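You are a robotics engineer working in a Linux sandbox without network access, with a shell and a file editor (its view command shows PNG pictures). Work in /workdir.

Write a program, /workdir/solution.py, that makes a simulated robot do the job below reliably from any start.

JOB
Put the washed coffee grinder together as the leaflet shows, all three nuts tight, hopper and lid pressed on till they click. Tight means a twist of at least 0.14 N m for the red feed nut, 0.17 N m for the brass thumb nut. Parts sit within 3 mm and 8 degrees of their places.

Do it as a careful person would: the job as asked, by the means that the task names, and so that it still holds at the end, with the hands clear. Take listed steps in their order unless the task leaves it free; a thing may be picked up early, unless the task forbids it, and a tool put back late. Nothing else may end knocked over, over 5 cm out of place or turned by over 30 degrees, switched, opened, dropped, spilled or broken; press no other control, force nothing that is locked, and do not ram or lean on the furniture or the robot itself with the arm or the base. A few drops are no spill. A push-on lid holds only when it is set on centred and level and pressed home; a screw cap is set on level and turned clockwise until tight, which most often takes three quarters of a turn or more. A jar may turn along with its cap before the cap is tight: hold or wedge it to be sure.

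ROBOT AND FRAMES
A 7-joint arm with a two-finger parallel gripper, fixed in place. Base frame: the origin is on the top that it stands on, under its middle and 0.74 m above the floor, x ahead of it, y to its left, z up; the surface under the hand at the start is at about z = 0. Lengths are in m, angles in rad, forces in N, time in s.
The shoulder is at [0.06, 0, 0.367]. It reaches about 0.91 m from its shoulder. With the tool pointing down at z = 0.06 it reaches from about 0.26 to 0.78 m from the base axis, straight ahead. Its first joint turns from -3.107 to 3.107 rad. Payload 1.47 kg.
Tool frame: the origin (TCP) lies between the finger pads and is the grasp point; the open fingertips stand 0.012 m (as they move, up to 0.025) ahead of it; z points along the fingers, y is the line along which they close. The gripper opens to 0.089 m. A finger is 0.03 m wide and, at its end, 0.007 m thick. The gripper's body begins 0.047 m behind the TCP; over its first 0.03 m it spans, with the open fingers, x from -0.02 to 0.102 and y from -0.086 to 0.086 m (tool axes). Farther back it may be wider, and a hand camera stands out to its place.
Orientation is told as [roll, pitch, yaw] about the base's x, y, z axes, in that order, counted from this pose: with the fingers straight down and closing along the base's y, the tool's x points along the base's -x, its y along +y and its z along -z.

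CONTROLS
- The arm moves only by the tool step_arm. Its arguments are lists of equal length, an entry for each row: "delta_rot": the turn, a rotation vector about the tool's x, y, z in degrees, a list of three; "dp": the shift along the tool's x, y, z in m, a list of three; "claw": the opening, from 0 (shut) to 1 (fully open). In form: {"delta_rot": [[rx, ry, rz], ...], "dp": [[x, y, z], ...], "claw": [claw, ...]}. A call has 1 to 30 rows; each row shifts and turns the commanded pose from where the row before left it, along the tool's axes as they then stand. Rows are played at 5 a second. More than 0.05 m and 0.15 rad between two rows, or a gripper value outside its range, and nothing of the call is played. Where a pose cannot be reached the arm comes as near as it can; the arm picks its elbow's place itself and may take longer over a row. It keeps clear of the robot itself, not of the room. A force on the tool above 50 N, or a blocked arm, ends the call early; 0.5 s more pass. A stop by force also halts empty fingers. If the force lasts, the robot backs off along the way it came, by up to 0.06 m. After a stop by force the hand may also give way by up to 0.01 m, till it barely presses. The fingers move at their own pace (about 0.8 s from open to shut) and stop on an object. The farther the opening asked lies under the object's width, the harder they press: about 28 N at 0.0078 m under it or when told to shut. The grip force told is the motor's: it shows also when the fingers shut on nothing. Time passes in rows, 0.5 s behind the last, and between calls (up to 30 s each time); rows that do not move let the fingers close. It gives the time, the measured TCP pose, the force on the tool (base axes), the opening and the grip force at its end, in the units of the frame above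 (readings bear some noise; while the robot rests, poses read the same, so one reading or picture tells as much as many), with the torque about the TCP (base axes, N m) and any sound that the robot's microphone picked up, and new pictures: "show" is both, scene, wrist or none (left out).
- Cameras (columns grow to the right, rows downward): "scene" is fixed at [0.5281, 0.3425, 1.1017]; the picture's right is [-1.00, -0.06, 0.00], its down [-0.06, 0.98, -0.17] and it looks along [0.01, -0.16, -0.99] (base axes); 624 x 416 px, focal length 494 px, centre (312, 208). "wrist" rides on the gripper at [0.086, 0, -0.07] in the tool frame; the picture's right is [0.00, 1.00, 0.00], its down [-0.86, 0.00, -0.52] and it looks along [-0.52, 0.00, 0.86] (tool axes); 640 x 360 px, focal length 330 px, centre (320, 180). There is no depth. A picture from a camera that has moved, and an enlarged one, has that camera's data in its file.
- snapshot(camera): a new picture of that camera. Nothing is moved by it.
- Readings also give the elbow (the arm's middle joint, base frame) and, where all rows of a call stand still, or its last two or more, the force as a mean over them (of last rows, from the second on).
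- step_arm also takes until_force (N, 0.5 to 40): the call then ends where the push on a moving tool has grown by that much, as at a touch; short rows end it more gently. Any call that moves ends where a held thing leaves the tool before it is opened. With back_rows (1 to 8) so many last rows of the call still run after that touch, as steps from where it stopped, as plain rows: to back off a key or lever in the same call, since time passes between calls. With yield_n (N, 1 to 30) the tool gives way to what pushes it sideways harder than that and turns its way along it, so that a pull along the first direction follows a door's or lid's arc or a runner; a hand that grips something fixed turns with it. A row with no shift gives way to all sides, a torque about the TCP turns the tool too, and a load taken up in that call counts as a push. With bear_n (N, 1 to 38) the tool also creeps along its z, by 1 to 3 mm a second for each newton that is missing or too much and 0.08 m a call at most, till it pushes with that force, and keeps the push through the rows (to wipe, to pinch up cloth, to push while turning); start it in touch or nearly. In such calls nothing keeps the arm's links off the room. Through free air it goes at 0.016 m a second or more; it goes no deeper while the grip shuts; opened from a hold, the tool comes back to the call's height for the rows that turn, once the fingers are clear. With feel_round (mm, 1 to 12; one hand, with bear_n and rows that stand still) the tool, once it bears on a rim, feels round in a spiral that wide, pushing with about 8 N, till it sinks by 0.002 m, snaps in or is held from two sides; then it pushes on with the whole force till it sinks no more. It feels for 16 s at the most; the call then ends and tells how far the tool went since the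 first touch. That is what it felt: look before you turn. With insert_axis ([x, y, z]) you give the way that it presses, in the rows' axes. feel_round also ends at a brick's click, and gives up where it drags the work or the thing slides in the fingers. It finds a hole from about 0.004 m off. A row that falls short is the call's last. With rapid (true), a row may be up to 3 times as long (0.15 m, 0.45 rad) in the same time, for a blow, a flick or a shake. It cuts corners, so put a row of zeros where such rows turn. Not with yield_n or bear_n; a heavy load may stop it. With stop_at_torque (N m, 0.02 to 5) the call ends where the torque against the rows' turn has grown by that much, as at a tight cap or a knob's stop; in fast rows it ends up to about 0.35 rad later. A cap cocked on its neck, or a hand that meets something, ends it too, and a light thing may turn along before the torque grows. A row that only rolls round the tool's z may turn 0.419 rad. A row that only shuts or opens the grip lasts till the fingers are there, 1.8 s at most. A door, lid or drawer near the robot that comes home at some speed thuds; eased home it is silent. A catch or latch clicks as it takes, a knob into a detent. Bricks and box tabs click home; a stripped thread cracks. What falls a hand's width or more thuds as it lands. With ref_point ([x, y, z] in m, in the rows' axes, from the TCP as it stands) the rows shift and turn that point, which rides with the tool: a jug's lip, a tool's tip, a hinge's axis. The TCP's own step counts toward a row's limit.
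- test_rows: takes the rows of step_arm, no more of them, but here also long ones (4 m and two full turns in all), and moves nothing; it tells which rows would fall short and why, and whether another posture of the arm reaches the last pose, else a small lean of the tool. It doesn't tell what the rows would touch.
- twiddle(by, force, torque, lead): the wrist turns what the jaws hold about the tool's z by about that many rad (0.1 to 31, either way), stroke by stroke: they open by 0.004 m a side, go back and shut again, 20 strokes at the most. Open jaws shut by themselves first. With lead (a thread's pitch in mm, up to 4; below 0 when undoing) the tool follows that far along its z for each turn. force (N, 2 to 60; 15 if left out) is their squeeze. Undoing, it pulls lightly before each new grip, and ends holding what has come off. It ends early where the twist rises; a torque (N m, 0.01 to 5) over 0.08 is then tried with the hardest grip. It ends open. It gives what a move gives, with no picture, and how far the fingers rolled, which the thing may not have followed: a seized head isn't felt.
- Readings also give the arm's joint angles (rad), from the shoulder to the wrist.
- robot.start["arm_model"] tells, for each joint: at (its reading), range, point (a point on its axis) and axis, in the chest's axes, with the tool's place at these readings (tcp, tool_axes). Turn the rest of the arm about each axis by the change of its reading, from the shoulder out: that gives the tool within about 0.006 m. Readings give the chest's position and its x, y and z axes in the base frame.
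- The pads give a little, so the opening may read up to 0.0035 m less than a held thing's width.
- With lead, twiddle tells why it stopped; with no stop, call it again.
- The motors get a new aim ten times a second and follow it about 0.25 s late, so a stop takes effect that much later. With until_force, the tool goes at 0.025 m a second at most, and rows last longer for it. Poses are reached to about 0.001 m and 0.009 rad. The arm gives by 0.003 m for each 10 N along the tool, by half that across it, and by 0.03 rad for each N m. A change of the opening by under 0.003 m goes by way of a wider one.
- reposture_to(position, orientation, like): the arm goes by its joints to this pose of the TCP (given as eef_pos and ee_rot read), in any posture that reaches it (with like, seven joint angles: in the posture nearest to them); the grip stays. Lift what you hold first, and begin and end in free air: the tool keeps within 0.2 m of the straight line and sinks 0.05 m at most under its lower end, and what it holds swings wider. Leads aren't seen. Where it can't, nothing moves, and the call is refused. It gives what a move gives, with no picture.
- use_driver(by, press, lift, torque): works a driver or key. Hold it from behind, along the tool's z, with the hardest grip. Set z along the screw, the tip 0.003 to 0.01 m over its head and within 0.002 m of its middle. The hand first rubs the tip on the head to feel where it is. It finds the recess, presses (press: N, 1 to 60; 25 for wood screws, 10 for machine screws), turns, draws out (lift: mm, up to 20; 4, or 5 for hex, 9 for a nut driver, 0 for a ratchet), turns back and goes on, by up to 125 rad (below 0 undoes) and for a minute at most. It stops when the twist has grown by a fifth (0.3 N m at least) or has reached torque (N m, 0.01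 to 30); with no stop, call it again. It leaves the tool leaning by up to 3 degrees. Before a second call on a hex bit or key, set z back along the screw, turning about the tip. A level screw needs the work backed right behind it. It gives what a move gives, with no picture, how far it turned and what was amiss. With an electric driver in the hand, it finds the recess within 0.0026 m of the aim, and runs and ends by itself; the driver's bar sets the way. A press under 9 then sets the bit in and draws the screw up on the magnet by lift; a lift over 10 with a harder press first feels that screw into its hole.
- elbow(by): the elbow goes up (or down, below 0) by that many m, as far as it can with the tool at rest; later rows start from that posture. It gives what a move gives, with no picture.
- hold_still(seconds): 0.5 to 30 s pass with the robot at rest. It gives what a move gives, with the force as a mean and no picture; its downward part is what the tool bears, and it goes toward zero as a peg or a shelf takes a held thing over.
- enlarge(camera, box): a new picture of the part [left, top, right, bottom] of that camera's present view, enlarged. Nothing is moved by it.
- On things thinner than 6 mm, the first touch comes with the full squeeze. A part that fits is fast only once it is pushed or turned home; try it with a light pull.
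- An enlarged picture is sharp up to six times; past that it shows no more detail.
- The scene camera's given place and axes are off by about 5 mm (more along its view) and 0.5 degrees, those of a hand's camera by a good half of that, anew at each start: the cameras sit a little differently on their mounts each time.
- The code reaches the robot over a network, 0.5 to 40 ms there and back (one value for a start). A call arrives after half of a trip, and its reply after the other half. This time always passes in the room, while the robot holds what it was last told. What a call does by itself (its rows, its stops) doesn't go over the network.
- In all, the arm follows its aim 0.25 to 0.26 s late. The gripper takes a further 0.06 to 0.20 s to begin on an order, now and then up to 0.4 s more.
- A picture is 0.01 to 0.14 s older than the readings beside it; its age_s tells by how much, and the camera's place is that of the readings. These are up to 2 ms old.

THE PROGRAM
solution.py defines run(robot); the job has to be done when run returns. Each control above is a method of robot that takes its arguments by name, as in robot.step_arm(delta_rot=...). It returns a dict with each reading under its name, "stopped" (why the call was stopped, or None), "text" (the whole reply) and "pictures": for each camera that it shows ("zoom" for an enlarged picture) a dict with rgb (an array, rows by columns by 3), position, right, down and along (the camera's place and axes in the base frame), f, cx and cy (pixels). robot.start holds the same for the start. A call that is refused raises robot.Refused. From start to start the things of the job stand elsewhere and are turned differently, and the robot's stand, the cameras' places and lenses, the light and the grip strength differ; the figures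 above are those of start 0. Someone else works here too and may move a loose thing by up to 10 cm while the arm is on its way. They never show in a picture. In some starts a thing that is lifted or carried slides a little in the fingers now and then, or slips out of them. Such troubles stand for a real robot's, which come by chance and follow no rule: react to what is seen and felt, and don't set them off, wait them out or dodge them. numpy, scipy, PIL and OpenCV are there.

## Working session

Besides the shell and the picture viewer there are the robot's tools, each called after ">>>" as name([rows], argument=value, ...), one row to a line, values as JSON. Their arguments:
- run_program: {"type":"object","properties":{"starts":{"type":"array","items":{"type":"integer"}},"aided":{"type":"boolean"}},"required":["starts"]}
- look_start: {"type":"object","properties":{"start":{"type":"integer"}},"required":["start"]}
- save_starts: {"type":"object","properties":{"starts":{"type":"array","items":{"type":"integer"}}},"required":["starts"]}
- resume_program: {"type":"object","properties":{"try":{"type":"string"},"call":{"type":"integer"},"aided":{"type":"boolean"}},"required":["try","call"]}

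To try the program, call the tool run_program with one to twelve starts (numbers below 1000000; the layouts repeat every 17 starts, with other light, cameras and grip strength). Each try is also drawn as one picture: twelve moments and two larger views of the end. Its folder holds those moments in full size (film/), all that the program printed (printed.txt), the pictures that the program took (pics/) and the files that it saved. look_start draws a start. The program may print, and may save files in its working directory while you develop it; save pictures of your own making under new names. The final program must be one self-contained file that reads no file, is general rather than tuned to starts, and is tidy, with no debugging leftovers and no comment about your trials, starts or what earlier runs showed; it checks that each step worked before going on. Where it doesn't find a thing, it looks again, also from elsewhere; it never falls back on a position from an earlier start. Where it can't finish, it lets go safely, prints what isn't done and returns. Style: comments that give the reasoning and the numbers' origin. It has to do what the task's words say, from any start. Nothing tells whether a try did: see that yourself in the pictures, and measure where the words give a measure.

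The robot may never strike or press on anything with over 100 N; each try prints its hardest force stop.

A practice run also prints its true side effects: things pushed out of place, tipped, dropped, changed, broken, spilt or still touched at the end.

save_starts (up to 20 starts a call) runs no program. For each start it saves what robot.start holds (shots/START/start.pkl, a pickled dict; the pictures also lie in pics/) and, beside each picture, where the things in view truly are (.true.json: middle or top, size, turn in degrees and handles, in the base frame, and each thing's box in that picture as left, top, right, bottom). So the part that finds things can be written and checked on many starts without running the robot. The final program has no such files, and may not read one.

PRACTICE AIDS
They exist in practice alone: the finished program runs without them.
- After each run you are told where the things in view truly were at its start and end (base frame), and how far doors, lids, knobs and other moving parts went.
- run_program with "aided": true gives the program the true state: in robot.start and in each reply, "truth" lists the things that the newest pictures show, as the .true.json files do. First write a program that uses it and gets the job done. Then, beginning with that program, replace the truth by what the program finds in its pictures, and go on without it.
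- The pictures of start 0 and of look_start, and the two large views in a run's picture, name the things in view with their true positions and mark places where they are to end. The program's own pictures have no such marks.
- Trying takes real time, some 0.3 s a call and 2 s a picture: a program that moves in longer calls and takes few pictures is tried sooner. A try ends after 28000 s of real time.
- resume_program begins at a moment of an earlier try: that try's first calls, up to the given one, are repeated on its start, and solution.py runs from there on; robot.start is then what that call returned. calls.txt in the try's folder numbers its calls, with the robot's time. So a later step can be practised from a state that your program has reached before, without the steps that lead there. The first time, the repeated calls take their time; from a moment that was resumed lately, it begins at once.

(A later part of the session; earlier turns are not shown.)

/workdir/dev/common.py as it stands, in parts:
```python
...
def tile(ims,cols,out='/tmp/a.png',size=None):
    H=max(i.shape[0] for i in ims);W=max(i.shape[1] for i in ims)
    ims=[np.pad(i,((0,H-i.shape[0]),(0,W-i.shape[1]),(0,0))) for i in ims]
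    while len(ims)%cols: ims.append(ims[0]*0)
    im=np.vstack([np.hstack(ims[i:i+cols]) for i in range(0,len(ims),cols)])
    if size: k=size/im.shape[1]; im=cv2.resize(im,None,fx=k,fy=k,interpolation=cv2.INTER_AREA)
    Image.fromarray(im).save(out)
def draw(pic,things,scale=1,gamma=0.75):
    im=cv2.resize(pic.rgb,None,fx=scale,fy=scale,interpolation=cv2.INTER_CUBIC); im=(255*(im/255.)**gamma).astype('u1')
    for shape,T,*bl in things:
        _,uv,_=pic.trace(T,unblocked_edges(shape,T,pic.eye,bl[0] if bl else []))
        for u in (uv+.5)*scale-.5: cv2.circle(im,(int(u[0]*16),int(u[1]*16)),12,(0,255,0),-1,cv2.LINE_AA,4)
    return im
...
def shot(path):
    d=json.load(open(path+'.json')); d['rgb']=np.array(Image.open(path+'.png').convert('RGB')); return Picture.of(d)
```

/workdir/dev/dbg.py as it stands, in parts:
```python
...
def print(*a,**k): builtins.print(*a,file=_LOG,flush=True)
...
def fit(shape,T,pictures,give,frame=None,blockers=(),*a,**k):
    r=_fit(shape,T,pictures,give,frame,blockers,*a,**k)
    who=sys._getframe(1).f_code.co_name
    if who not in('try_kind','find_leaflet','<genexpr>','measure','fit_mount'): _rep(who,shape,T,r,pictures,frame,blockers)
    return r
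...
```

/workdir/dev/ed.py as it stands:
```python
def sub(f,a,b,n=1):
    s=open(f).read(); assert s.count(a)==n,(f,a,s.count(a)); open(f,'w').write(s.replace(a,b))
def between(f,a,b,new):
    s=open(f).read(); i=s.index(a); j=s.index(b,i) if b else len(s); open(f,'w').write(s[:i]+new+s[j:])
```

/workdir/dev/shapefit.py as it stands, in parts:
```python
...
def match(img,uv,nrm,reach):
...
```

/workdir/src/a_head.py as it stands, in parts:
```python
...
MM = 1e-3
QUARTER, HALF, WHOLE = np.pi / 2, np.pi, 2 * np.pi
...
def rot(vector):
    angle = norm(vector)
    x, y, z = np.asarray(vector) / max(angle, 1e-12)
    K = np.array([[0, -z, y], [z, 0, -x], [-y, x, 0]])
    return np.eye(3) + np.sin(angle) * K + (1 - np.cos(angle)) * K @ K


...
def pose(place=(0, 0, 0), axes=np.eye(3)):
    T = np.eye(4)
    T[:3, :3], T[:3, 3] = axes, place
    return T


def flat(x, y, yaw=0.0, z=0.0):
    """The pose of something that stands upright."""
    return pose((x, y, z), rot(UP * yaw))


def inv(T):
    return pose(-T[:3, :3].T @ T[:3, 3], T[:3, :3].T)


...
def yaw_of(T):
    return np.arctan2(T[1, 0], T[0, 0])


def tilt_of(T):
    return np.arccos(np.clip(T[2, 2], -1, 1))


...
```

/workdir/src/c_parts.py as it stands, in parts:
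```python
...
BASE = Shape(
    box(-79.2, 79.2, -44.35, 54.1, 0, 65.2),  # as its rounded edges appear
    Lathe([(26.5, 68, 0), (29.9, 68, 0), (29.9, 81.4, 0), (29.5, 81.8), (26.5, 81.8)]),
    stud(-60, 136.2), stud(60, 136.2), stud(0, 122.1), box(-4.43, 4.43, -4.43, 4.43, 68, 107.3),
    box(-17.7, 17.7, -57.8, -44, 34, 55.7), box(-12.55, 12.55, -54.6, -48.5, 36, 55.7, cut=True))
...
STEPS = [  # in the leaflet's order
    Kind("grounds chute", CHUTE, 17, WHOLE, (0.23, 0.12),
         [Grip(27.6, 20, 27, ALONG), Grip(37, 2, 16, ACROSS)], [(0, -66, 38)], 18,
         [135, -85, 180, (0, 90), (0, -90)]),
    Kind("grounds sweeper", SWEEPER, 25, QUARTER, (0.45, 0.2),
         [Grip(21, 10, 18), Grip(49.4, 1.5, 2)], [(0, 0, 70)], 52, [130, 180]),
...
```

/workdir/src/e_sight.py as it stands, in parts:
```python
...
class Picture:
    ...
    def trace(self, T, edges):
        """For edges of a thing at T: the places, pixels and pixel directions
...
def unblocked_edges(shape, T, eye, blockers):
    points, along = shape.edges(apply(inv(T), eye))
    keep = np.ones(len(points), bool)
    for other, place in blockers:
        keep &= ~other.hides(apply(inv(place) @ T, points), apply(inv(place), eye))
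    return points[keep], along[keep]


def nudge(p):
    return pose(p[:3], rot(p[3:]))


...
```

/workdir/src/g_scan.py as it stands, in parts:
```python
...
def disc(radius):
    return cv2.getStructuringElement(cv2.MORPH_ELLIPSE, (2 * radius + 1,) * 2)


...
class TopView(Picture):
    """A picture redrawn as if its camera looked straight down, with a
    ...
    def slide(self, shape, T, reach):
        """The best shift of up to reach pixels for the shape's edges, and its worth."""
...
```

View /tmp/a.png

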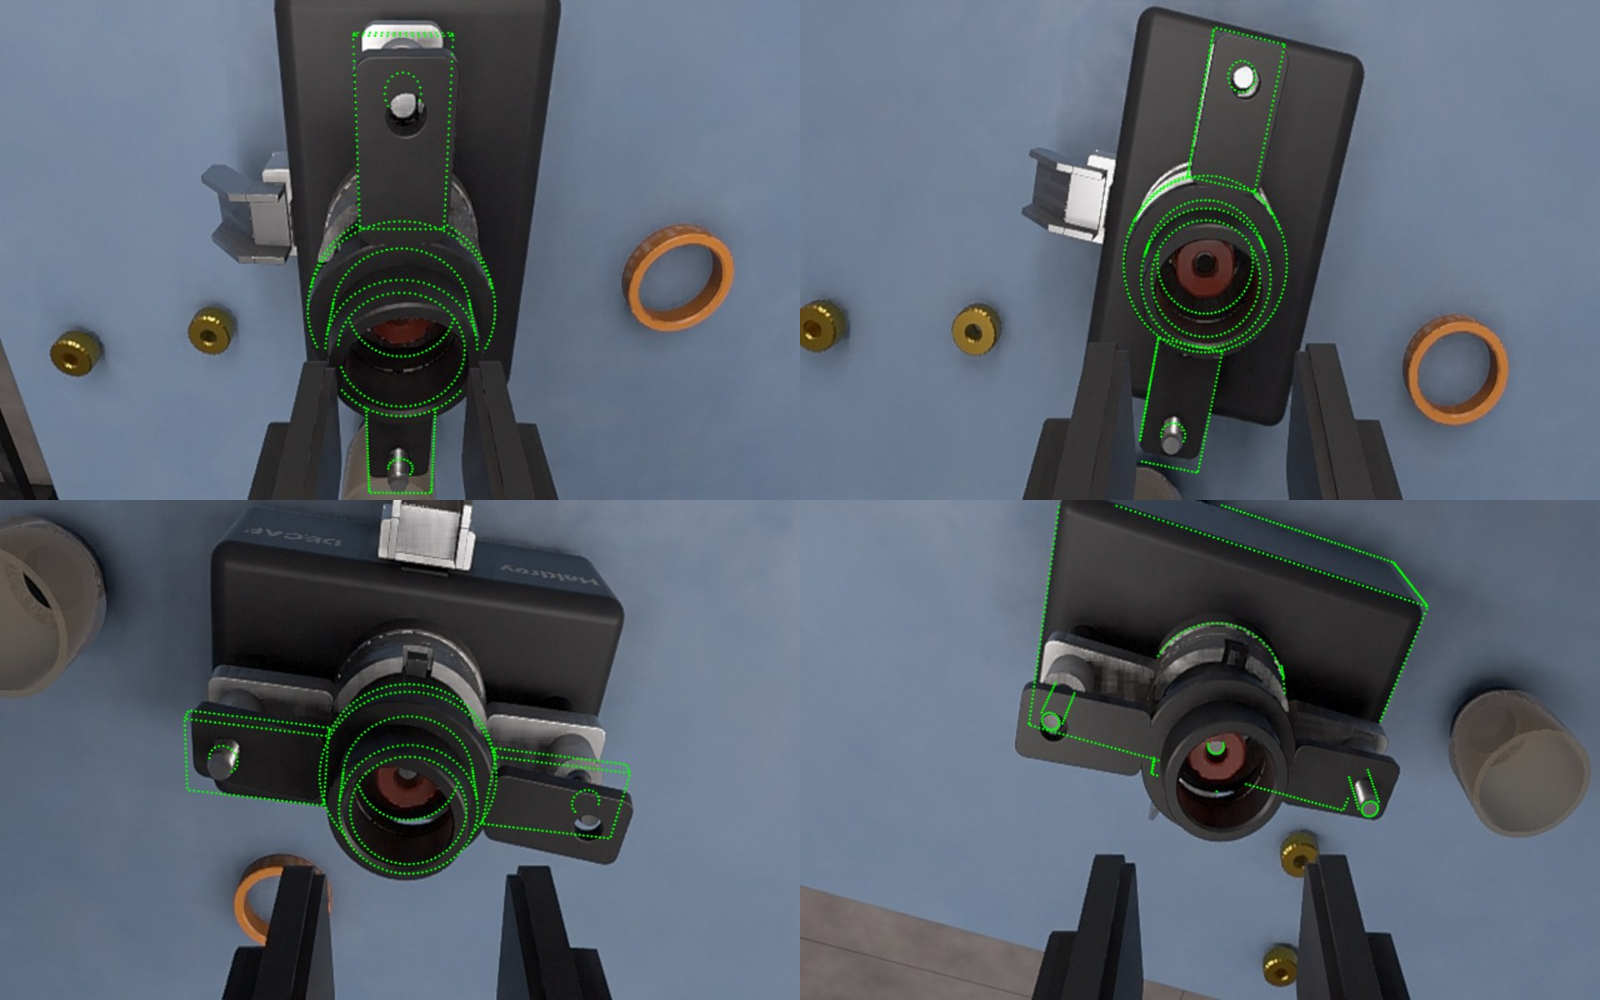

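```bash
cd /workdir; cat src/e_sight.py src/b_shapes.py
```

```text
# --------------------------------------------------------------- pictures

class Picture:
    """Pixels, and the pose of the camera (x right, y down, z along) that took them."""

    def __init__(self, rgb, camera, f, centre):
        self.rgb, self.camera, self.f, self.centre = rgb, camera, f, np.array(centre)
        self.size = np.array(rgb.shape[1::-1])
        self.in_front = []  # (shape, pose) of the fingers, where they are in view
        self.hidden = np.zeros(rgb.shape[:2], np.uint8)  # where the robot itself shows
        # The root evens out the grain between dark and bright parts.
        self.smooth = cv2.GaussianBlur(16 * np.sqrt(rgb.astype(np.float32) + 4), (0, 0), 0.7)

    @classmethod
    def of(cls, shot):
        u, _, vt = np.linalg.svd(np.array([shot["right"], shot["down"], shot["along"]]).T)
        return cls(shot["rgb"], pose(shot["position"], u @ vt), shot["f"],
                   (shot["cx"] - 0.5, shot["cy"] - 0.5))

    @property
    def eye(self):
        return self.camera[:3, 3]

    def pixels(self, points):
        p = apply(inv(self.camera), points)
        return self.centre + self.f * p[..., :2] / np.maximum(p[..., 2:], 1e-3)

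    def rays(self, uv):
        """Lines of sight, in the camera's axes."""
        uv = (np.asarray(uv) - self.centre) / self.f
        return np.concatenate([uv, np.ones_like(uv[..., :1])], -1)

    def on_level(self, uv, z=0.0):
        rays = self.rays(uv) @ self.camera[:3, :3].T
        return self.eye + rays * (z - self.eye[2]) / np.minimum(rays[..., 2:], -1e-3)

    def shows(self, uv, border=3):
        return ((uv > border) & (uv < self.size - 1 - border)).all(-1)

    def silhouette(self, shape, T, corner=(0, 0), size=None):
        """A mask of the shape, for the whole picture or a window of it."""
        mask = np.zeros((self.size if size is None else size)[::-1], np.uint8)
        for lump in shape.lumps:
            corners = np.round(self.pixels(apply(T, lump)) - corner).astype(np.int32)
            cv2.fillConvexPoly(mask, cv2.convexHull(corners), 1)
        return mask

    def nearest_edges(self, uv, across, reach):
        """For each pixel, how far across the best colour step lies, and its strength."""
        t = np.arange(-reach - 1, reach + 1.01, 0.5)
        profile = 0
        for aside in (-1.5, 0, 1.5):
            xy = (uv + aside * across[:, ::-1] * [1, -1])[:, None] + t[:, None] * across[:, None]
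            profile += cv2.remap(self.smooth, xy.astype(np.float32), None, cv2.INTER_LINEAR,
                                 borderMode=cv2.BORDER_REPLICATE) / 3
        step, t = np.linalg.norm(profile[:, 2:] - profile[:, :-2], axis=2), t[2:-2]
        before, here, after = step[:, :-2], step[:, 1:-1], step[:, 2:]
        # Among clear steps the nearer one wins.
        worth = np.minimum(here, 30) * np.exp(-(t / reach) ** 2) * (here >= before) * (here > after)
        pick = np.arange(len(uv)), worth.argmax(1)
        a, b, c = before[pick], here[pick], after[pick]
        offset = t[pick[1]] + 0.25 * (a - c) / np.minimum(a - 2 * b + c, -1e-6)
        found = worth[pick] > 0
        return np.where(found, offset, 0), np.where(found, b, 0)

    def trace(self, T, edges):
        """For edges of a thing at T: the places, pixels and pixel directions
        of those in view."""
        points = apply(T, edges[0])
        uv = self.pixels(points)
        tangent = self.pixels(points + 0.1 * MM * edges[1] @ T[:3, :3].T) - uv
        length = np.linalg.norm(tangent, axis=1)
        keep = self.shows(uv)
        keep &= length > 0.1 * length[keep].max(initial=0)  # not those seen end on
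        return points[keep], uv[keep], tangent[keep] / length[keep, None]


def unblocked_edges(shape, T, eye, blockers):
    points, along = shape.edges(apply(inv(T), eye))
    keep = np.ones(len(points), bool)
    for other, place in blockers:
        keep &= ~other.hides(apply(inv(place) @ T, points), apply(inv(place), eye))
    return points[keep], along[keep]


def nudge(p):
    return pose(p[:3], rot(p[3:]))


def fit(shape, T, pictures, give, frame=None, blockers=(), reach=1.5 * MM, camera_give=None):
    """Moves the shape till its edges lie on those in the pictures.

    give is how far T may be off: three shifts and three turns, in the axes of
    frame. With camera_give the cameras are corrected too, all alike. Returns
    the pose, the share of its edges that were found, and the cameras' nudge."""
    frame = pose(T[:3, 3]) if frame is None else frame
    give = np.maximum(np.r_[give, np.zeros(6) if camera_give is None else camera_give], 1e-7)
    p, place = np.zeros(12), T
    models = [unblocked_edges(shape, T, picture.eye, [*blockers, *picture.in_front])
              for picture in pictures]
    for span in reach * np.array([1, 0.7, 0.5, 0.3, 0.3]):
        rows, seen = [], 0
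        for picture, edges in zip(pictures, models):
            # Nudging the camera is the same as nudging the scene the other way.
            camera = picture.camera
            back = camera @ inv(nudge(p[6:])) @ inv(camera)
            points, uv, tangent = picture.trace(back @ place, edges)
            if len(points) < 12:
                continue
            pixel = norm(points.mean(0) - picture.eye) / picture.f
            across = tangent[:, ::-1] * [1, -1]
            offset, strength = picture.nearest_edges(uv, across, max(span / pixel, 1.5))
            # Each edge found fixes a plane through the eye that the point must lie in.
            target = uv + offset[:, None] * across
            normal = np.cross(picture.rays(target), picture.rays(target + tangent))
            normal /= np.linalg.norm(normal, axis=1, keepdims=True)
            local = apply(inv(camera), points)
            in_frame = apply(inv(frame), points)
            normal_f = normal @ (inv(frame) @ camera)[:3, :3].T
            J = np.hstack([normal_f, np.cross(in_frame, normal_f),
                           -normal, -np.cross(local, normal)])
            # Neighbouring points err alike: a picture counts as some 30 points,
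            # each good to 0.08 mm or a quarter of a pixel.
            weight = np.clip(strength / 20, 0, 1) * (strength > 4) * 30 / len(points)
            rows.append(np.c_[J, (normal * local).sum(1), weight / max(0.08 * MM, pixel / 4) ** 2,
                              np.full(len(J), max(span / 3, 0.15 * MM, pixel / 2))])
            seen += len(points)
        if not rows:
            return T, 0.0, np.eye(4)
        rows = np.vstack(rows)
        J, (miss, weight, scale), step = rows[:, :12] * give, rows[:, 12:].T, np.zeros(12)
        for _ in range(6):
            w = weight / (1 + ((miss + J @ step) / scale) ** 2) ** 2
            step = -np.linalg.solve(J.T @ (J * w[:, None]) + np.eye(12),
                                    J.T @ (w * miss) + p / give)
        p += step * give
        place = frame @ nudge(p[:6]) @ inv(frame) @ T
    found = (weight > 0) & (np.abs(miss + J @ step) < 2 * scale)
    return place, found.sum() / seen, nudge(p[6:])



# ----------------------------------------------------------------- shapes

class Outline:
    """A polygon (mm) with a fast test for points well inside it."""
    CELL = 0.1

    def __init__(self, corners):
        self.corners = np.array(corners, float)
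        self.mask = None

    def contains(self, u, v, grow):
        if self.mask is None:
            self.origin = self.corners.min(0) - 1
            cells = (self.corners - self.origin) / self.CELL
            mask = np.zeros(cells.max(0).astype(int)[::-1] + 11, np.uint8)
            cv2.fillPoly(mask, [np.round(cells).astype(np.int32)], 1)
            change = cv2.dilate if grow else cv2.erode
            self.mask = change(mask, np.ones((5, 5), np.uint8)).astype(bool)
        h, w = self.mask.shape
        col = np.clip((u - self.origin[0]) / self.CELL + 0.5, 0, w - 1).astype(int)
        row = np.clip((v - self.origin[1]) / self.CELL + 0.5, 0, h - 1).astype(int)
        return self.mask[row, col]


def line(a, b, step):
    """Points along a straight edge, each with the edge's direction."""
    a, b = np.asarray(a, float), np.asarray(b, float)
    length = norm(b - a)
    n = int(length / step + 0.37)
    along = (np.arange(n) + 0.5) / max(n, 1)
    return np.hstack([a + np.outer(along, b - a),
                      np.tile((b - a) / max(length, 1e-9), (n, 1))])


class Lathe:
    """A profile of (radius, height) points, turned about an upright axis.
    A point with a third entry is a corner too soft to show as an edge."""

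    def __init__(self, profile, x=0.0, cut=False):
        self.sharp = [p for p in profile if len(p) == 2 and p[0] > 0]
        self.profile = np.array([p[:2] for p in profile], float)
        self.outline = Outline([(r if r > 0 else -1, z) for r, z in self.profile])
        self.x, self.cut = x, cut

    def contains(self, p):
        return self.outline.contains(np.hypot(p[..., 0] - self.x, p[..., 1]),
                                     p[..., 2], self.cut)

    def creases(self, step):
        found = []
        for r, z in self.sharp:
            n = max(20, int(2 * np.pi * r / step + 0.37))
            a = np.arange(n) * 2 * np.pi / n
            c, s = np.cos(a), np.sin(a)
            found.append(np.c_[r * c + self.x, r * s, np.full(n, z), -s, c, np.zeros(n)])
        return found

    def contours(self, eye, step):
        """Where the line of sight grazes a wall, the wall shows an edge too."""
        found = []
        away = np.hypot(eye[0] - self.x, eye[1]) + 1e-9
        bearing = np.arctan2(eye[1], eye[0] - self.x)
        for (r0, z0), (r1, z1) in zip(self.profile, self.profile[1:]):
            if z1 - z0 > 1.5 and r0 > 0 and not self.cut:
                cosine = (r0 + (r1 - r0) / (z1 - z0) * (eye[2] - z0)) / away
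                if abs(cosine) < 0.98:
                    for a in bearing + np.array([1, -1]) * np.arccos(cosine):
                        c, s = np.cos(a), np.sin(a)
                        found.append(line((r0 * c + self.x, r0 * s, z0),
                                          (r1 * c + self.x, r1 * s, z1), step))
        return found


class Prism:
    """An outline drawn out from lo to hi: upward, or along x for a (y, z) one."""

    def __init__(self, corners, lo, hi, along_x=False, cut=False):
        self.outline, self.lo, self.hi, self.cut = Outline(corners), lo, hi, cut
        self.order = [1, 2, 0] if along_x else [0, 1, 2]

    def contains(self, p):
        u, v, w = (p[..., i] for i in self.order)
        slack = 0.2 if self.cut else -0.2
        return ((w > self.lo - slack) & (w < self.hi + slack)
                & self.outline.contains(u, v, self.cut))

    def contours(self, eye, step):
        return []

    def creases(self, step):
        back, found = np.argsort(self.order), []
        corners = self.outline.corners
        for a, b in zip(corners, np.roll(corners, 1, 0)):
            for p, q in ((np.r_[a, self.lo], np.r_[b, self.lo]),
                         (np.r_[a, self.hi], np.r_[b, self.hi]),
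                         (np.r_[a, self.lo], np.r_[a, self.hi])):
                found.append(line(p[back], q[back], step))
        return found


def box(x0, x1, y0, y1, z0, z1, cut=False):
    return Prism([(x0, y0), (x1, y0), (x1, y1), (x0, y1)], z0, z1, cut=cut)


class Shape:
    """Solids and cuts, given in mm; the methods speak metres."""

    def __init__(self, *solids):
        self.solids = solids
        self.lumps = [np.vstack(s.creases(4.0) + s.contours(np.array([1e3, 0, 0]), 4.0))[:, :3] * MM
                      for s in solids if not s.cut]
        self.points = np.vstack(self.lumps)
        self.lo, self.hi = self.points.min(0), self.points.max(0)
        self.height = self.hi[2]
        self.radius = np.hypot(*self.points[:, :2].T).max()
        self.step = max(0.8, self.radius / MM / 50)
        edges = np.vstack([e for s in solids for e in s.creases(self.step)])
        # A true edge has the solid right beside it, which a cut's need not.
        around = 0.7 * np.array(list(itertools.product((-1, 1), repeat=3)))
        self.creases = edges[self.contains(edges[:, None, :3] + around).any(1)]
        self.sketches = {}
        grid = np.stack(np.meshgrid(*np.linspace(self.lo, self.hi, 30).T), -1).reshape(-1, 3)
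        self.weight = grid[self.contains(grid / MM)].mean(0)  # its centre of gravity

    def contains(self, p):
        inside = np.zeros(p.shape[:-1], bool)
        for s in self.solids:
            inside = inside & ~s.contains(p) if s.cut else inside | s.contains(p)
        return inside

    def hides(self, points, eye):
        """Which of the points have the shape between them and the eye."""
        p, ray = points / MM, eye / MM - points / MM
        ray /= np.linalg.norm(ray, axis=1, keepdims=True)
        safe = np.where(np.abs(ray) < 1e-9, 1e-9, ray)
        t0, t1 = (self.lo / MM - 1 - p) / safe, (self.hi / MM + 1 - p) / safe
        near = np.maximum(np.minimum(t0, t1).max(1), 0.4)
        far = np.maximum(t0, t1).min(1)
        hidden, meets = np.zeros(len(p), bool), far > near
        if meets.any():
            t = near[meets, None] + (far - near)[meets, None] * np.linspace(0, 1, 36) ** 1.5
            hidden[meets] = self.contains(p[meets, None] + t[..., None] * ray[meets, None]).any(1)
        return hidden

    def edges(self, eye, most=2000):
        """Points and directions of the edges that show from the eye."""
        e = np.vstack([self.creases]
                      + [e for s in self.solids for e in s.contours(eye / MM, self.step)])
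        e = e[::1 + len(e) // most]
        e = e[~self.hides(e[:, :3] * MM, eye)]
        return e[:, :3] * MM, e[:, 3:]

    def sketch(self, eye):
        """Fewer edges, as seen from about that way, kept for the next search."""
        way = tuple(np.round(5 * eye / norm(eye)))
        if way not in self.sketches:
            self.sketches[way] = self.edges(np.array(way) / 8, most=280)
        return self.sketches[way]
```

```bash
cd /workdir; python3 - <<'E'
import glob,re,numpy as np
for f in sorted(glob.glob('runs/0[23]*/log.txt')):
    L=open(f).read().split('\n'); base=None; tp=None
    for i,l in enumerate(L):
        m=re.match(r'   base (?:now )?\[([^\]]*)\]',l)
        if m: base=np.array(m.group(1).split(),float)
        m=re.match(r'   picked .* t(\d+) .* p \[([^\]]*)\]',l)
        if m: tp=(int(m.group(1)),np.array(m.group(2).split(),float))
        if ('slipped out' in l or 'no longer hold' in l) and base is not None:
            for l2 in L[i:i+3]:
                m=re.match(r'   recover t(\d+) .* p \[([^\]]*)\]',l2)
                if m:
                    p=np.array(m.group(2).split(),float); dt=int(m.group(1))-tp[0] if tp else -1
                    print(f.split('/')[1],l[:28],'z %.0f'%p[2],'from base %.0f'%np.hypot(*(p-base)[:2]),'since pick %d'%dt if dt<15 else 'at lift','travelled %.0f'%np.hypot(*(p-tp[1])[:2]) if dt<15 and tp else ''); break
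E
```

```text
020_start0 throat plate: it has slipped z 100 from base 231 at lift 
020_start5 brass thumb nut: it has slip z 123 from base 158 at lift 
020_start5 brass thumb nut: it has slip z 187 from base 62 since pick 3 travelled 132
023_start0 throat plate: it has slipped z 157 from base 307 since pick 2 travelled 12
023_start25 grounds sweeper: the fingers z 129 from base 348 at lift 
023_start25 grounds sweeper: it has slip z 129 from base 348 at lift 
023_start25 cone burr: it has slipped ou z 195 from base 173 since pick 2 travelled 77
023_start25 cone burr: it has slipped ou z 194 from base 94 since pick 3 travelled 64
023_start25 burr carrier: it has slipped z 120 from base 233 at lift 
023_start25 bean hopper: it has slipped  z 216 from base 132 since pick 4 travelled 245
026_start1 burr carrier: the fingers no z 119 from base 177 at lift 
026_start1 ring burr: it has slipped ou z 129 from base 294 at lift 
027_start11 burr carrier: it has slipped z 122 from base 278 at lift 
028_start14 cone burr: it has slipped ou z 164 from base 227 since pick 2 travelled 3
028_start15 grounds chute: the fingers n z 139 from base 252 since pick -1 
028_start9 cone burr: it has slipped ou z 180 from base 352 since pick 1 travelled 4
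030_start101 grounds chute: it has slippe z 200 from base 192 since pick 2 travelled 24
030_start101 burr carrier: the fingers no z 121 from base 223 at lift 
030_start101 brass thumb nut: it has slip z 120 from base 140 at lift 
030_start104 red feed nut: it has slipped z 182 from base 9 since pick 3 travelled 322
030_start104 brass thumb nut: the fingers z 122 from base 175 at lift 
030_start106 grounds chute: the fingers n z 137 from base 303 since pick 1 travelled 0
030_start106 ring burr: the fingers no lo z 128 from base 269 at lift 
031_start103 red feed nut: it has slipped z 122 from base 206 at lift 
031_start112 spacer sleeve: it has slippe z 183 from base 65 since pick 5 travelled 224
031_start201 grounds chute: it has slippe z 138 from base 156 since pick 1 travelled 1
031_start202 ring burr: the fingers no lo z 131 from base 312 at lift 
034_start103 grounds chute: it has slippe z 131 from base 318 since pick -1 
035_start103 grounds chute: it has slippe z 79 from base 296 since pick 10 travelled 283
035_start103 brass thumb nut: it has slip z 214 from base 62 at lift 
035_start115 red feed nut: it has slipped z 197 from base 5 at lift 
035_start115 brass thumb nut: it has slip z 202 from base 59 at lift 
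036_start203 grounds sweeper: the fingers z 128 from base 217 at lift 
036_start203 throat plate: it has slipped z 193 from base 1 since pick 3 travelled 251
036_start213 grounds chute: it has slippe z 212 from base 104 since pick 3 travelled 229
036_start213 cone burr: it has slipped ou z 118 from base 349 at lift 
```

```bash
cd /workdir; cat src/g_scan.py
```

```text
# ---------------------------------------------------------------- finding

def blur(image, sigma):
    return cv2.GaussianBlur(image.astype(np.float32), (0, 0), sigma)


def disc(radius):
    return cv2.getStructuringElement(cv2.MORPH_ELLIPSE, (2 * radius + 1,) * 2)


def table_colour(tint):
    """The table is the big blue thing: its log colour, and the pixels like it."""
    blue, bright = tint[..., 2] - tint[..., 0], tint.mean(-1)
    bluish = (blue > 0.17) & (bright > np.log(55))
    if bluish.mean() < 0.02:
        raise Trouble("no table in the picture")
    colour = np.median(tint[bluish], axis=0)
    like = (np.abs(blue - colour[2] + colour[0]) < 0.22) & (np.abs(bright - colour.mean()) < 0.55)
    return colour, like & (blue > 0.1)


class TopView(Picture):
    """A picture redrawn as if its camera looked straight down, with a
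    millimetre of the table to each pixel, and what is bare table in it."""
    WAYS = 8  # edge directions told apart
    MARGIN = 40  # the farthest that a search slides, in pixels

    def __init__(self, source):
        _, like = table_colour(np.log(blur(source.rgb, 1) + 10))
        like = cv2.morphologyEx(like.astype(np.uint8), cv2.MORPH_OPEN, disc(3))
        ground = source.on_level(np.argwhere(like)[::7, ::-1])[:, :2]
        lo = np.maximum(ground.min(0) - 0.04, [-0.4, -1.0])
        hi = np.minimum(ground.max(0) + 0.04, [1.05, 1.0])
        if (hi - lo).min() < 0.05:
            raise Trouble("no table in the picture")
        x, y = np.meshgrid(np.arange(lo[0], hi[0], MM), np.arange(hi[1], lo[1], -MM))
        uv = source.pixels(np.dstack([x, y, 0 * x])).astype(np.float32)
        rgb = cv2.remap(source.rgb, uv, None, cv2.INTER_LINEAR, borderMode=cv2.BORDER_REPLICATE)
        eye = source.eye
        super().__init__(rgb, pose(eye, HAND_DOWN), eye[2] / MM,
                         ((eye[0] - lo[0]) / MM, (hi[1] - eye[1]) / MM))
        self.source = source
        self.valid = source.shows(uv, 1) & (cv2.remap(source.hidden, uv, None, 0) == 0)
        self.find_edges()
        self.find_table()

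    def find_edges(self):
        dx, dy = (cv2.Sobel(self.smooth, cv2.CV_32F, *d) / 8 for d in ((1, 0), (0, 1)))
        xx, yy, xy = (dx * dx).sum(2), (dy * dy).sum(2), (dx * dy).sum(2)
        self.slope = np.sqrt(xx + yy)
        across = np.arctan2(2 * xy, xx - yy) / 2
        ridge = self.slope >= 0.97 * blur(self.slope, 1.2)
        strength = np.clip((self.slope - 1.5) / 4, 0, 1) * ridge * self.valid
        self.edge_maps = np.stack([
            (100 * blur(strength * (np.abs(wrap(across - k * np.pi / self.WAYS, np.pi)) < 0.4),
                        0.6)).astype(np.uint8) for k in range(self.WAYS)])
        self.edge_maps = np.pad(self.edge_maps, [(0,), (self.MARGIN,), (self.MARGIN,)])

    def find_table(self):
        tint = np.log(blur(self.rgb, 0.8) + 10)
        _, like = table_colour(np.where(self.valid[..., None], tint, 0))
        like &= self.valid & (self.slope < 4)
        # The light varies over the table, so compare with the table close by.
        small = cv2.resize(np.dstack([tint * like[..., None], like]), None, fx=0.125, fy=0.125,
                           interpolation=cv2.INTER_AREA)
        small = blur(small, 3) + 0.01 * blur(small, 15) + 1e-6 * small.mean((0, 1))
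        self.tint = tint - cv2.resize(small[..., :3] / small[..., 3:], tuple(self.size))
        bright = self.tint.mean(2)
        hue = np.linalg.norm(self.tint - bright[..., None], axis=2)
        bare = like & (hue < 0.1) & (bright > -0.35) & (bright < 0.25)
        self.bare = cv2.morphologyEx(bare.astype(np.uint8), cv2.MORPH_OPEN, disc(2)) > 0
        # The table is the hull of its large bare patches.
        _, label, stats, _ = cv2.connectedComponentsWithStats(self.bare.astype(np.uint8))
        area = np.r_[0, stats[1:, cv2.CC_STAT_AREA]]
        self.table = np.zeros(bare.shape, np.uint8)
        if area.max() > 0:
            hull = cv2.convexHull(cv2.findNonZero((area > area.max() / 8)[label].astype(np.uint8)))
            cv2.fillConvexPoly(self.table, hull, 1)
        self.table = (self.table > 0) & self.valid
        # Rings show the table through their middle; 50 mm across at the most.
        self.covered = self.table & (area < 2200)[label]

    def spots(self):
        """Middles and radii of the round patches that cover the table and
        have some bare table round them, largest first."""
        depth = cv2.distanceTransform(self.covered.astype(np.uint8), cv2.DIST_L2, 5)
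        peaks = np.argwhere((depth >= cv2.dilate(depth, disc(4))) & (depth > 5) & (depth < 95))
        circle = np.c_[np.cos(np.arange(0, WHOLE, 0.1)), np.sin(np.arange(0, WHOLE, 0.1))]
        found = []
        for v, u in sorted(peaks.tolist(), key=lambda p: -depth[p[0], p[1]]):
            ring = np.clip((u, v) + (1.3 * depth[v, u] + 10) * circle, 0, self.size - 1).astype(int)
            if (self.bare[ring[:, 1], ring[:, 0]].mean() > 0.15
                    and all(np.hypot(u - a, v - b) > 0.8 * r for a, b, r in found)):
                found.append((u, v, depth[v, u]))
        return found

    def slide(self, shape, T, reach):
        """The best shift of up to reach pixels for the shape's edges, and its worth."""
        points, uv, tangent = self.trace(T, shape.sketch(apply(inv(T), self.eye)))
        if len(uv) < 12:
            return 0.0, T
        way = np.round(np.arctan2(tangent[:, 0], -tangent[:, 1]) * self.WAYS / np.pi).astype(int)
        windows = np.lib.stride_tricks.sliding_window_view(
            self.edge_maps, (2 * reach + 1,) * 2, axis=(1, 2))
        u, v = (np.round(uv).astype(int) + self.MARGIN - reach).T
        worth = windows[way % self.WAYS, v, u].sum(0, dtype=np.uint16) / len(uv)
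        row, col = np.unravel_index(worth.argmax(), worth.shape)
        lifted = 1 - points[:, 2].mean() / self.eye[2]  # what is nearer the eye moves faster
        return worth.max() / 100, shifted(T, np.array([col - reach, reach - row, 0]) * MM * lifted)

    def outline(self, shape, T):
        """A window of the picture and the shape's silhouette in it."""
        uv = self.pixels(apply(T, shape.points))
        lo = np.clip(uv.min(0) - 11, 0, self.size - 1).astype(int)
        hi = np.clip(uv.max(0) + 11, lo + 1, self.size).astype(int)
        return np.s_[lo[1]:hi[1], lo[0]:hi[0]], self.silhouette(shape, T, lo, hi - lo)

    def judge(self, shape, T, hue):
        """From 0 to 1: how well the silhouette is covered, how bare a band
        round it is, and how near the hue inside is to the given one."""
        window, mask = self.outline(shape, T)
        band = cv2.dilate(mask, disc(9)) > cv2.dilate(mask, disc(4))
        inside = (mask > 0) & ~self.bare[window]
        if not inside.any() or not band.any():
            return 0.0
        table = self.table[window]
        covered = (self.covered[window] | ~table)[mask > 0].mean()
        bare = (self.bare[window] + 0.6 * ~table)[band].mean()
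        red, green, blue = np.median(self.tint[window][inside], axis=0)
        off = np.abs(np.array([red - blue, red - green]) - hue) / (0.3 * hue + [0.15, 0.07])
        # Glare bleaches metal, so a wrong hue counts for a third at the most.
        return covered ** 2 * min(bare / 0.7, 1) ** 0.5 * (1 - np.clip(off.max() - 1, 0, 1) / 3)

    def try_kind(self, kind, rest, u, v):
        """How well the kind, resting that way, explains the spot, and in which pose."""
        shape = kind.shape
        weight = apply(rest, shape.weight)
        middle = self.on_level((u, v), weight[2])
        period = kind.period if abs(rest[2, 2]) > 0.99 else WHOLE
        yaws = np.arange(0, period + 1e-6, np.clip(3 * MM / shape.radius, 0.05, 0.2))
        reach = int(4 + 0.55 * min(kind.core / MM, 45))
        rest = shifted(rest, -weight * [1, 1, 0])
        worth, T = max((self.slide(shape, flat(*middle[:2], yaw) @ rest, reach) for yaw in yaws),
                       key=lambda tried: tried[0])
        if worth < 0.25:
            return 0.0, T
        give = [3 * MM, 3 * MM, 0, 0, 0, 0.1 * (period > 0)]
        T, share, _ = fit(shape, T, [self.source], give, reach=2 * MM)
        # A thing cut off by the picture's border is no sure find.
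        whole = self.source.shows(self.source.pixels(apply(T, shape.points))).mean()
        return share * min(worth / 0.45, 1) * whole * self.judge(shape, T, kind.hue), T

    def claim(self, taken, shape, T):
        """Marks the silhouette as taken, unless it largely is already."""
        window, mask = self.outline(shape, T)
        if not mask.any() or taken[window][mask > 0].mean() > 0.35:
            return False
        taken[window] |= mask > 0
        return True

    def find(self, kinds, known=(), within=None, fallen=False):
        """The things of these kinds, as (score, kind, pose), best first. What
        the known (shape, pose) pairs explain is passed over, and with within =
        (pose, distance) so is all that lies farther from there. Unless they
        may have fallen, the things are taken to stand upright."""
        taken, found = np.zeros(self.bare.shape, bool), []
        for shape, T in known:
            window, mask = self.outline(shape, T)
            taken[window] |= mask > 0
        sure = taken.copy()
        for u, v, radius in self.spots():
            if sure[v, u] or within and apart(pose(self.on_level((u, v))), within[0]) > within[1]:
                continue
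            for kind in kinds:
                least, most = (0.2 if fallen else 0.5) * kind.core, 1.4 * kind.core + 7 * MM
                if not least < radius * MM < most:
                    continue
                for rest in kind.rests if fallen else kind.rests[:1]:
                    score, T = self.try_kind(kind, rest, u, v)
                    if score > 0.42:
                        found.append((score, kind, T))
                    if score > 0.72:
                        self.claim(sure, kind.shape, T)
        found.sort(key=lambda one: -one[0])
        return [one for one in found if self.claim(taken, one[1].shape, one[2])]

    def find_leaflet(self):
        """A score from 0 to 1 and the leaflet's pose. It is a large pale patch,
        and any long straight side of such a patch may be its lower edge."""
        red, _, blue = np.moveaxis(self.tint, 2, 0)
        pale = self.covered & (self.tint.mean(2) > -0.3) & (blue < red - 0.1)
        pale = cv2.morphologyEx(pale.astype(np.uint8), cv2.MORPH_CLOSE, disc(3))
        contours, _ = cv2.findContours(pale, cv2.RETR_EXTERNAL, cv2.CHAIN_APPROX_SIMPLE)
        best, give = (0.0, None), [0.01, 0.01, 0, 0, 0, 0.03]
        for hull in (cv2.convexHull(c) for c in contours if cv2.contourArea(c) > 15000):
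            patch = (cv2.fillConvexPoly(np.zeros_like(pale), hull, 1) > 0) & self.table
            corners = self.on_level(cv2.approxPolyDP(hull, 4, True)[:, 0].astype(float))
            for a, b in zip(corners, np.roll(corners, 1, 0)):
                heading = np.arctan2(*(b - a)[1::-1])
                for end, turn, side in [(a, 0, 1), (b, 0, -1), (a, HALF, -1), (b, HALF, 1)]:
                    T = flat(*end[:2], heading + turn) @ flat(side * 0.21, 0.0965)
                    if norm(b - a) > 0.08 and self.overlap(T, patch) > 0.6:
                        T, share, _ = fit(LEAFLET, T, [self], give, reach=6 * MM)
                        best = max(best, (share ** 0.5 * self.overlap(T, patch) ** 3, T),
                                   key=lambda one: one[0])
        return best

    def overlap(self, T, patch):
        """How nearly a leaflet at T makes that patch. Its lower edge must be well
        in view, with the table before it."""
        before = self.pixels(apply(T, np.linspace((-0.2, -0.115, 0), (0.2, -0.115, 0), 40)))
        u, v = before[self.shows(before)].astype(int).T
        face = (self.silhouette(LEAFLET, T) > 0) & self.table
        return (face & patch).sum() / (face | patch).sum() * (self.bare[v, u].sum() > 12)
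```

```bash
cd /workdir; sed -n '454,500p' runs/036_start203/calls.txt | grep -n "enlarge\|snapshot"; ls runs/036_start203/pics | awk -F_ '$1>495 && $1<560' | grep png | tr '\n' ' '; grep "mount" runs/036_start203/log.txt | tail -1; cat shots/0/pics/000_scene.true.json | head -40; cat dev/x_high.py
```

```text
4:457 696.4 s enlarge
8:461 699.8 s enlarge
12:465 705.0 s enlarge
16:469 710.5 s enlarge
20:473 715.7 s enlarge
24:477 722.6 s enlarge
26:479 724.0 s enlarge
30:483 729.3 s enlarge
34:487 734.4 s enlarge
38:491 740.9 s snapshot
39:492 741.7 s snapshot
40:493 742.1 s enlarge
41:494 742.1 s enlarge
42:495 742.2 s enlarge
43:496 742.2 s enlarge
44:497 742.2 s enlarge
45:498 742.3 s enlarge
46:499 742.3 s enlarge
47:500 742.4 s enlarge
499_zoom.png 503_zoom.png 507_zoom.png 511_zoom.png 515_zoom.png 519_zoom.png 521_zoom.png 526_zoom.png 530_zoom.png 534_wrist.png 535_scene.png 536_zoom.png 537_zoom.png 538_zoom.png 539_zoom.png 540_zoom.png 541_zoom.png 542_zoom.png 543_zoom.png 547_wrist.png 548_scene.png 549_zoom.png 550_zoom.png 551_zoom.png 552_zoom.png 553_zoom.png 554_zoom.png 555_zoom.png 556_zoom.png    base [501.6  120.32  -0.  ] r[   0.     -0.   -176.33] mount [-1.08 -1.23 -0.74] r[-0.24  0.1  -0.33] [-5.25  3.85  0.  ]
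{"time_s": 0.0, "things": [{"name": "grinder base", "centre": [0.371, 0.076, 0.068], "size": [0.16, 0.113, 0.136], "yaw": 91.0, "tilt": 0, "foot_top_z": [0.0, 0.136], "box": [363, 134, 417, 213]}, {"name": "grounds sweeper", "centre": [0.544, 0.2, 0.01], "size": [0.049, 0.049, 0.02], "yaw": 5.0, "tilt": 0, "foot_top_z": [0.0, 0.02], "box": [297, 217, 318, 238]}, {"name": "cone burr", "centre": [0.615, 0.178, 0.009], "size": [0.031, 0.031, 0.018], "yaw": -43.0, "tilt": 0, "foot_top_z": [0.0, 0.018], "box": [270, 209, 284, 223]}, {"name": "spacer sleeve", "centre": [0.458, 0.223, 0.01], "size": [0.017, 0.017, 0.02], "yaw": -65.0, "tilt": 0, "foot_top_z": [0.0, 0.02], "box": [341, 235, 350, 244]}, {"name": "spacer sleeve", "centre": [0.366, 0.218, 0.01], "size": [0.017, 0.017, 0.02], "yaw": -15.0, "tilt": 0, "foot_top_z": [0.0, 0.02], "box": [382, 235, 391, 244]}, {"name": "burr carrier", "centre": [0.507, 0.041, 0.017], "size": [0.144, 0.057, 0.034], "yaw": 107.0, "tilt": 0, "foot_top_z": [0.0, 0.034], "box": [316, 128, 341, 190]}, {"name": "ring burr", "centre": [0.842, 0.0, 0.011], "size": [0.045, 0.056, 0.022], "yaw": 112.0, "tilt": 0, "foot_top_z": [0.0, 0.022], "box": [173, 123, 198, 144]}, {"name": "throat plate", "centre": [0.681, 0.007, 0.011], "size": [0.144, 0.057, 0.022], "yaw": 109.0, "tilt": 0, "foot_top_z": [0.0, 0.022], "box": [242, 112, 267, 172]}, {"name": "orange scale ring", "centre": [0.444, -0.115, 0.007], "size": [0.055, 0.055, 0.013], "yaw": -146.0, "tilt": 0, "foot_top_z": [0.0, 0.013], "box": [347, 86, 371, 110]}, {"name": "grounds chute", "centre": [0.409, -0.041, 0.016], "size": [0.028, 0.038, 0.032], "yaw": 111.0, "tilt": 0, "foot_top_z": [0.0, 0.032], "box": [362, 117, 383, 137]}, {"name": "red feed nut", "centre": [0.691, 0.17, 0.01], "size":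 [0.021, 0.021, 0.019], "yaw": 111.0, "tilt": 0, "foot_top_z": [0.0, 0.019], "box": [238, 204, 249, 215]}, {"name": "brass thumb nut", "centre": [0.219, 0.128, 0.008], "size": [0.024, 0.024, 0.016], "yaw": -148.0, "tilt": 0, "foot_top_z": [0.0, 0.016], "box": [447, 199, 459, 210]}, {"name": "brass thumb nut", "centre": [0.204, -0.045, 0.008], "size": [0.024, 0.024, 0.016], "yaw": 1.0, "tilt": 0, "foot_top_z": [0.0, 0.016], "box": [454, 126, 466, 137]}, {"name": "bean hopper", "centre": [0.203, 0.299, 0.034], "size": [0.055, 0.055, 0.068], "yaw": -81.0, "tilt": 0, "foot_top_z": [0.0, 0.068], "box": [448, 267, 480, 294]}, {"name": "grinder lid", "centre": [0.294, 0.217, 0.013], "size": [0.058, 0.058, 0.026], "yaw": -6.0, "tilt": 0, "foot_top_z": [0.0, 0.026], "box": [406, 228, 432, 254]}, {"name": "leaflet", "centre": [0.733, -0.214, 0.133], "size": [0.42, 0.193, 0.265], "yaw": -176.0, "tilt": 0, "foot_top_z": [0.0, 0.265], "box": [123, 0, 330, 90]}]}
_sos=Assembly.see_on_seat; _DONE=set(); _bf2=best_fit; _FORCE=[0]
def best_fit(shape,guesses,pictures,give,**o):
    r=_best(shape,guesses,pictures,give,**o); who=sys._getframe(1).f_code.co_name
    if pictures and who!='fit_in_hand': _rep(who,shape,guesses[0],r,pictures,o.get('frame'),o.get('blockers',()))
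    if who=='see_on_seat' and not pictures: print('   NO CLOSE-UPS')
    if _FORCE[0] and who=='see_on_seat': _FORCE[0]=0; return r[0],0.3
    return r
def _s2(self,kind,place):
    first=kind not in _DONE and kind.shape not in CLICKING
    _FORCE[0]=first
    T=_sos(self,kind,place)
    if first and T is not None:
        _DONE.add(kind); self.loose.append(Thing(kind,T)); raise Trouble('PRETEND too high')
    return T
Assembly.see_on_seat=_s2
```

```bash
cd /workdir; python3 - <<'E'
exec(open('/workdir/dev/ed.py').read())
sub('src/g_scan.py','''    def outline(self, shape, T):''','''    def wipe(self, known):
        """Takes out the edges that the known (shape, pose) pairs explain."""
        explained = np.zeros(self.edge_maps.shape[1:], np.uint8)
        for one in known:
            others = [other for other in known if other is not one]
            _, uv, _ = self.trace(one[1], unblocked_edges(*one, self.eye, others))
            u, v = np.round(uv).astype(int).T + self.MARGIN
            explained[v, u] = 1
        self.edge_maps *= cv2.dilate(explained, disc(2)) == 0

    def outline(self, shape, T):''')
s=open('src/g_scan.py').read()
s=s.rstrip('\n')+'''


def search(kind, views, frame, lo, hi):
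    """Poses at which the views may show a part that lies any way within a box,
    with their worths, best first. The best of many chance poses are varied, less
    and less, while the views have to agree more and more."""
    shape, chance = kind.shape, np.random.default_rng()
    middle = pose(shape.weight)

    def tried(T, reach):
        worth, T = views[0].slide(shape, T, 2 * reach)
        return np.mean([worth] + [view.slide(shape, T, reach)[0] for view in views[1:]]), T

    def varied(T, shift, turn):
        return T @ middle @ nudge(chance.normal(0, [shift] * 3 + [turn] * 3)) @ inv(middle)

    def anywhere():
        rest = kind.rests[chance.integers(len(kind.rests)) * chance.integers(2)]
        x, y, z = chance.uniform(lo, hi)
        return varied(frame @ flat(x, y, chance.uniform(0, WHOLE), z) @ rest, 0, 0.25)

    found = [tried(anywhere(), 10) for _ in range(3000)]
    for count, reach in ((100, 6), (60, 4), (30, 2), (15, 1), (8, 0)):
        found = [tried(T, reach) for _, T in sorted(found, key=lambda one: -one[0])[:count]]
        spread = (reach + 1) * MM
        for _ in range(1200 // count):
            found = [max(one, tried(varied(one[1], spread, 0.7 * spread / shape.radius), reach),
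                         key=lambda one: one[0]) for one in found]
    return sorted(found, key=lambda one: -one[0])
'''
open('src/g_scan.py','w').write(s)
E
cat > dev/t_search0.py <<'E'
exec(open('/workdir/dev/common.py').read())
base=flat(.50176,.12029,np.radians(-176.34))
K={k.name:k for k in STEPS}
known=[(BASE,base)]+[(k.shape,base@s) for k in STEPS[:7] for s in k.seats]
pics=[shot('/workdir/runs/036_start203/pics/%d_zoom'%n) for n in (511,515,519)]
told=pose([.086,0,-.07],np.array([[0,1,0],[-.86,0,-.52],[-.52,0,.86]]).T)
for p in pics: p.camera=p.camera@pose(np.array([-1.08,-1.23,-.74])*MM,rot(np.radians([-.24,.1,-.33])))
t0=time.time()
views=[TopView(p) for p in pics]
for v in views: v.wipe(known)
print(time.time()-t0)
kind=K[sys.argv[1]]
F=search(kind,views,base,(-.08,-.05,.07),(.08,.06,.14))
print(time.time()-t0)
for w,T in F: print('%.3f'%w,(inv(base)@T)[:3,3]*1e3,'tilt %.0f yaw %.0f'%(np.degrees(tilt_of(T)),np.degrees(yaw_of(inv(base)@T))))
T,share,_=fit(kind.shape,F[0][1],pics,[3*MM]*3+[.1]*3,blockers=known,reach=2.5*MM); print(share,T[:3,3],np.degrees(tilt_of(T)))
tile([draw(p,[(kind.shape,T,known)]) for p in pics]+[cv2.resize(np.dstack([np.clip(views[0].edge_maps.sum(0)*2,0,255).astype('u1')]*3),(640,360))],2)
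E
export OMP_NUM_THREADS=1; python3 dev/t_search0.py "throat plate"
```

```text
0.9870419502258301
10.72523045539856
0.250 [ -0.074   0.691 131.072] tilt 171 yaw 0
0.244 [ -0.221   0.278 125.801] tilt 9 yaw -0
0.236 [ -0.025   0.686 130.675] tilt 171 yaw 180
0.230 [ -0.634   0.151 125.547] tilt 8 yaw 179
0.223 [ -0.471   0.915 126.263] tilt 8 yaw -0
0.223 [ -3.852 -36.771  77.836] tilt 94 yaw -180
0.210 [  2.567 -36.251  84.684] tilt 95 yaw 179
0.209 [ 11.139 -39.38   64.255] tilt 107 yaw -5
0.5952677459526775 [0.501 0.12  0.131] 170.81833934916253
```

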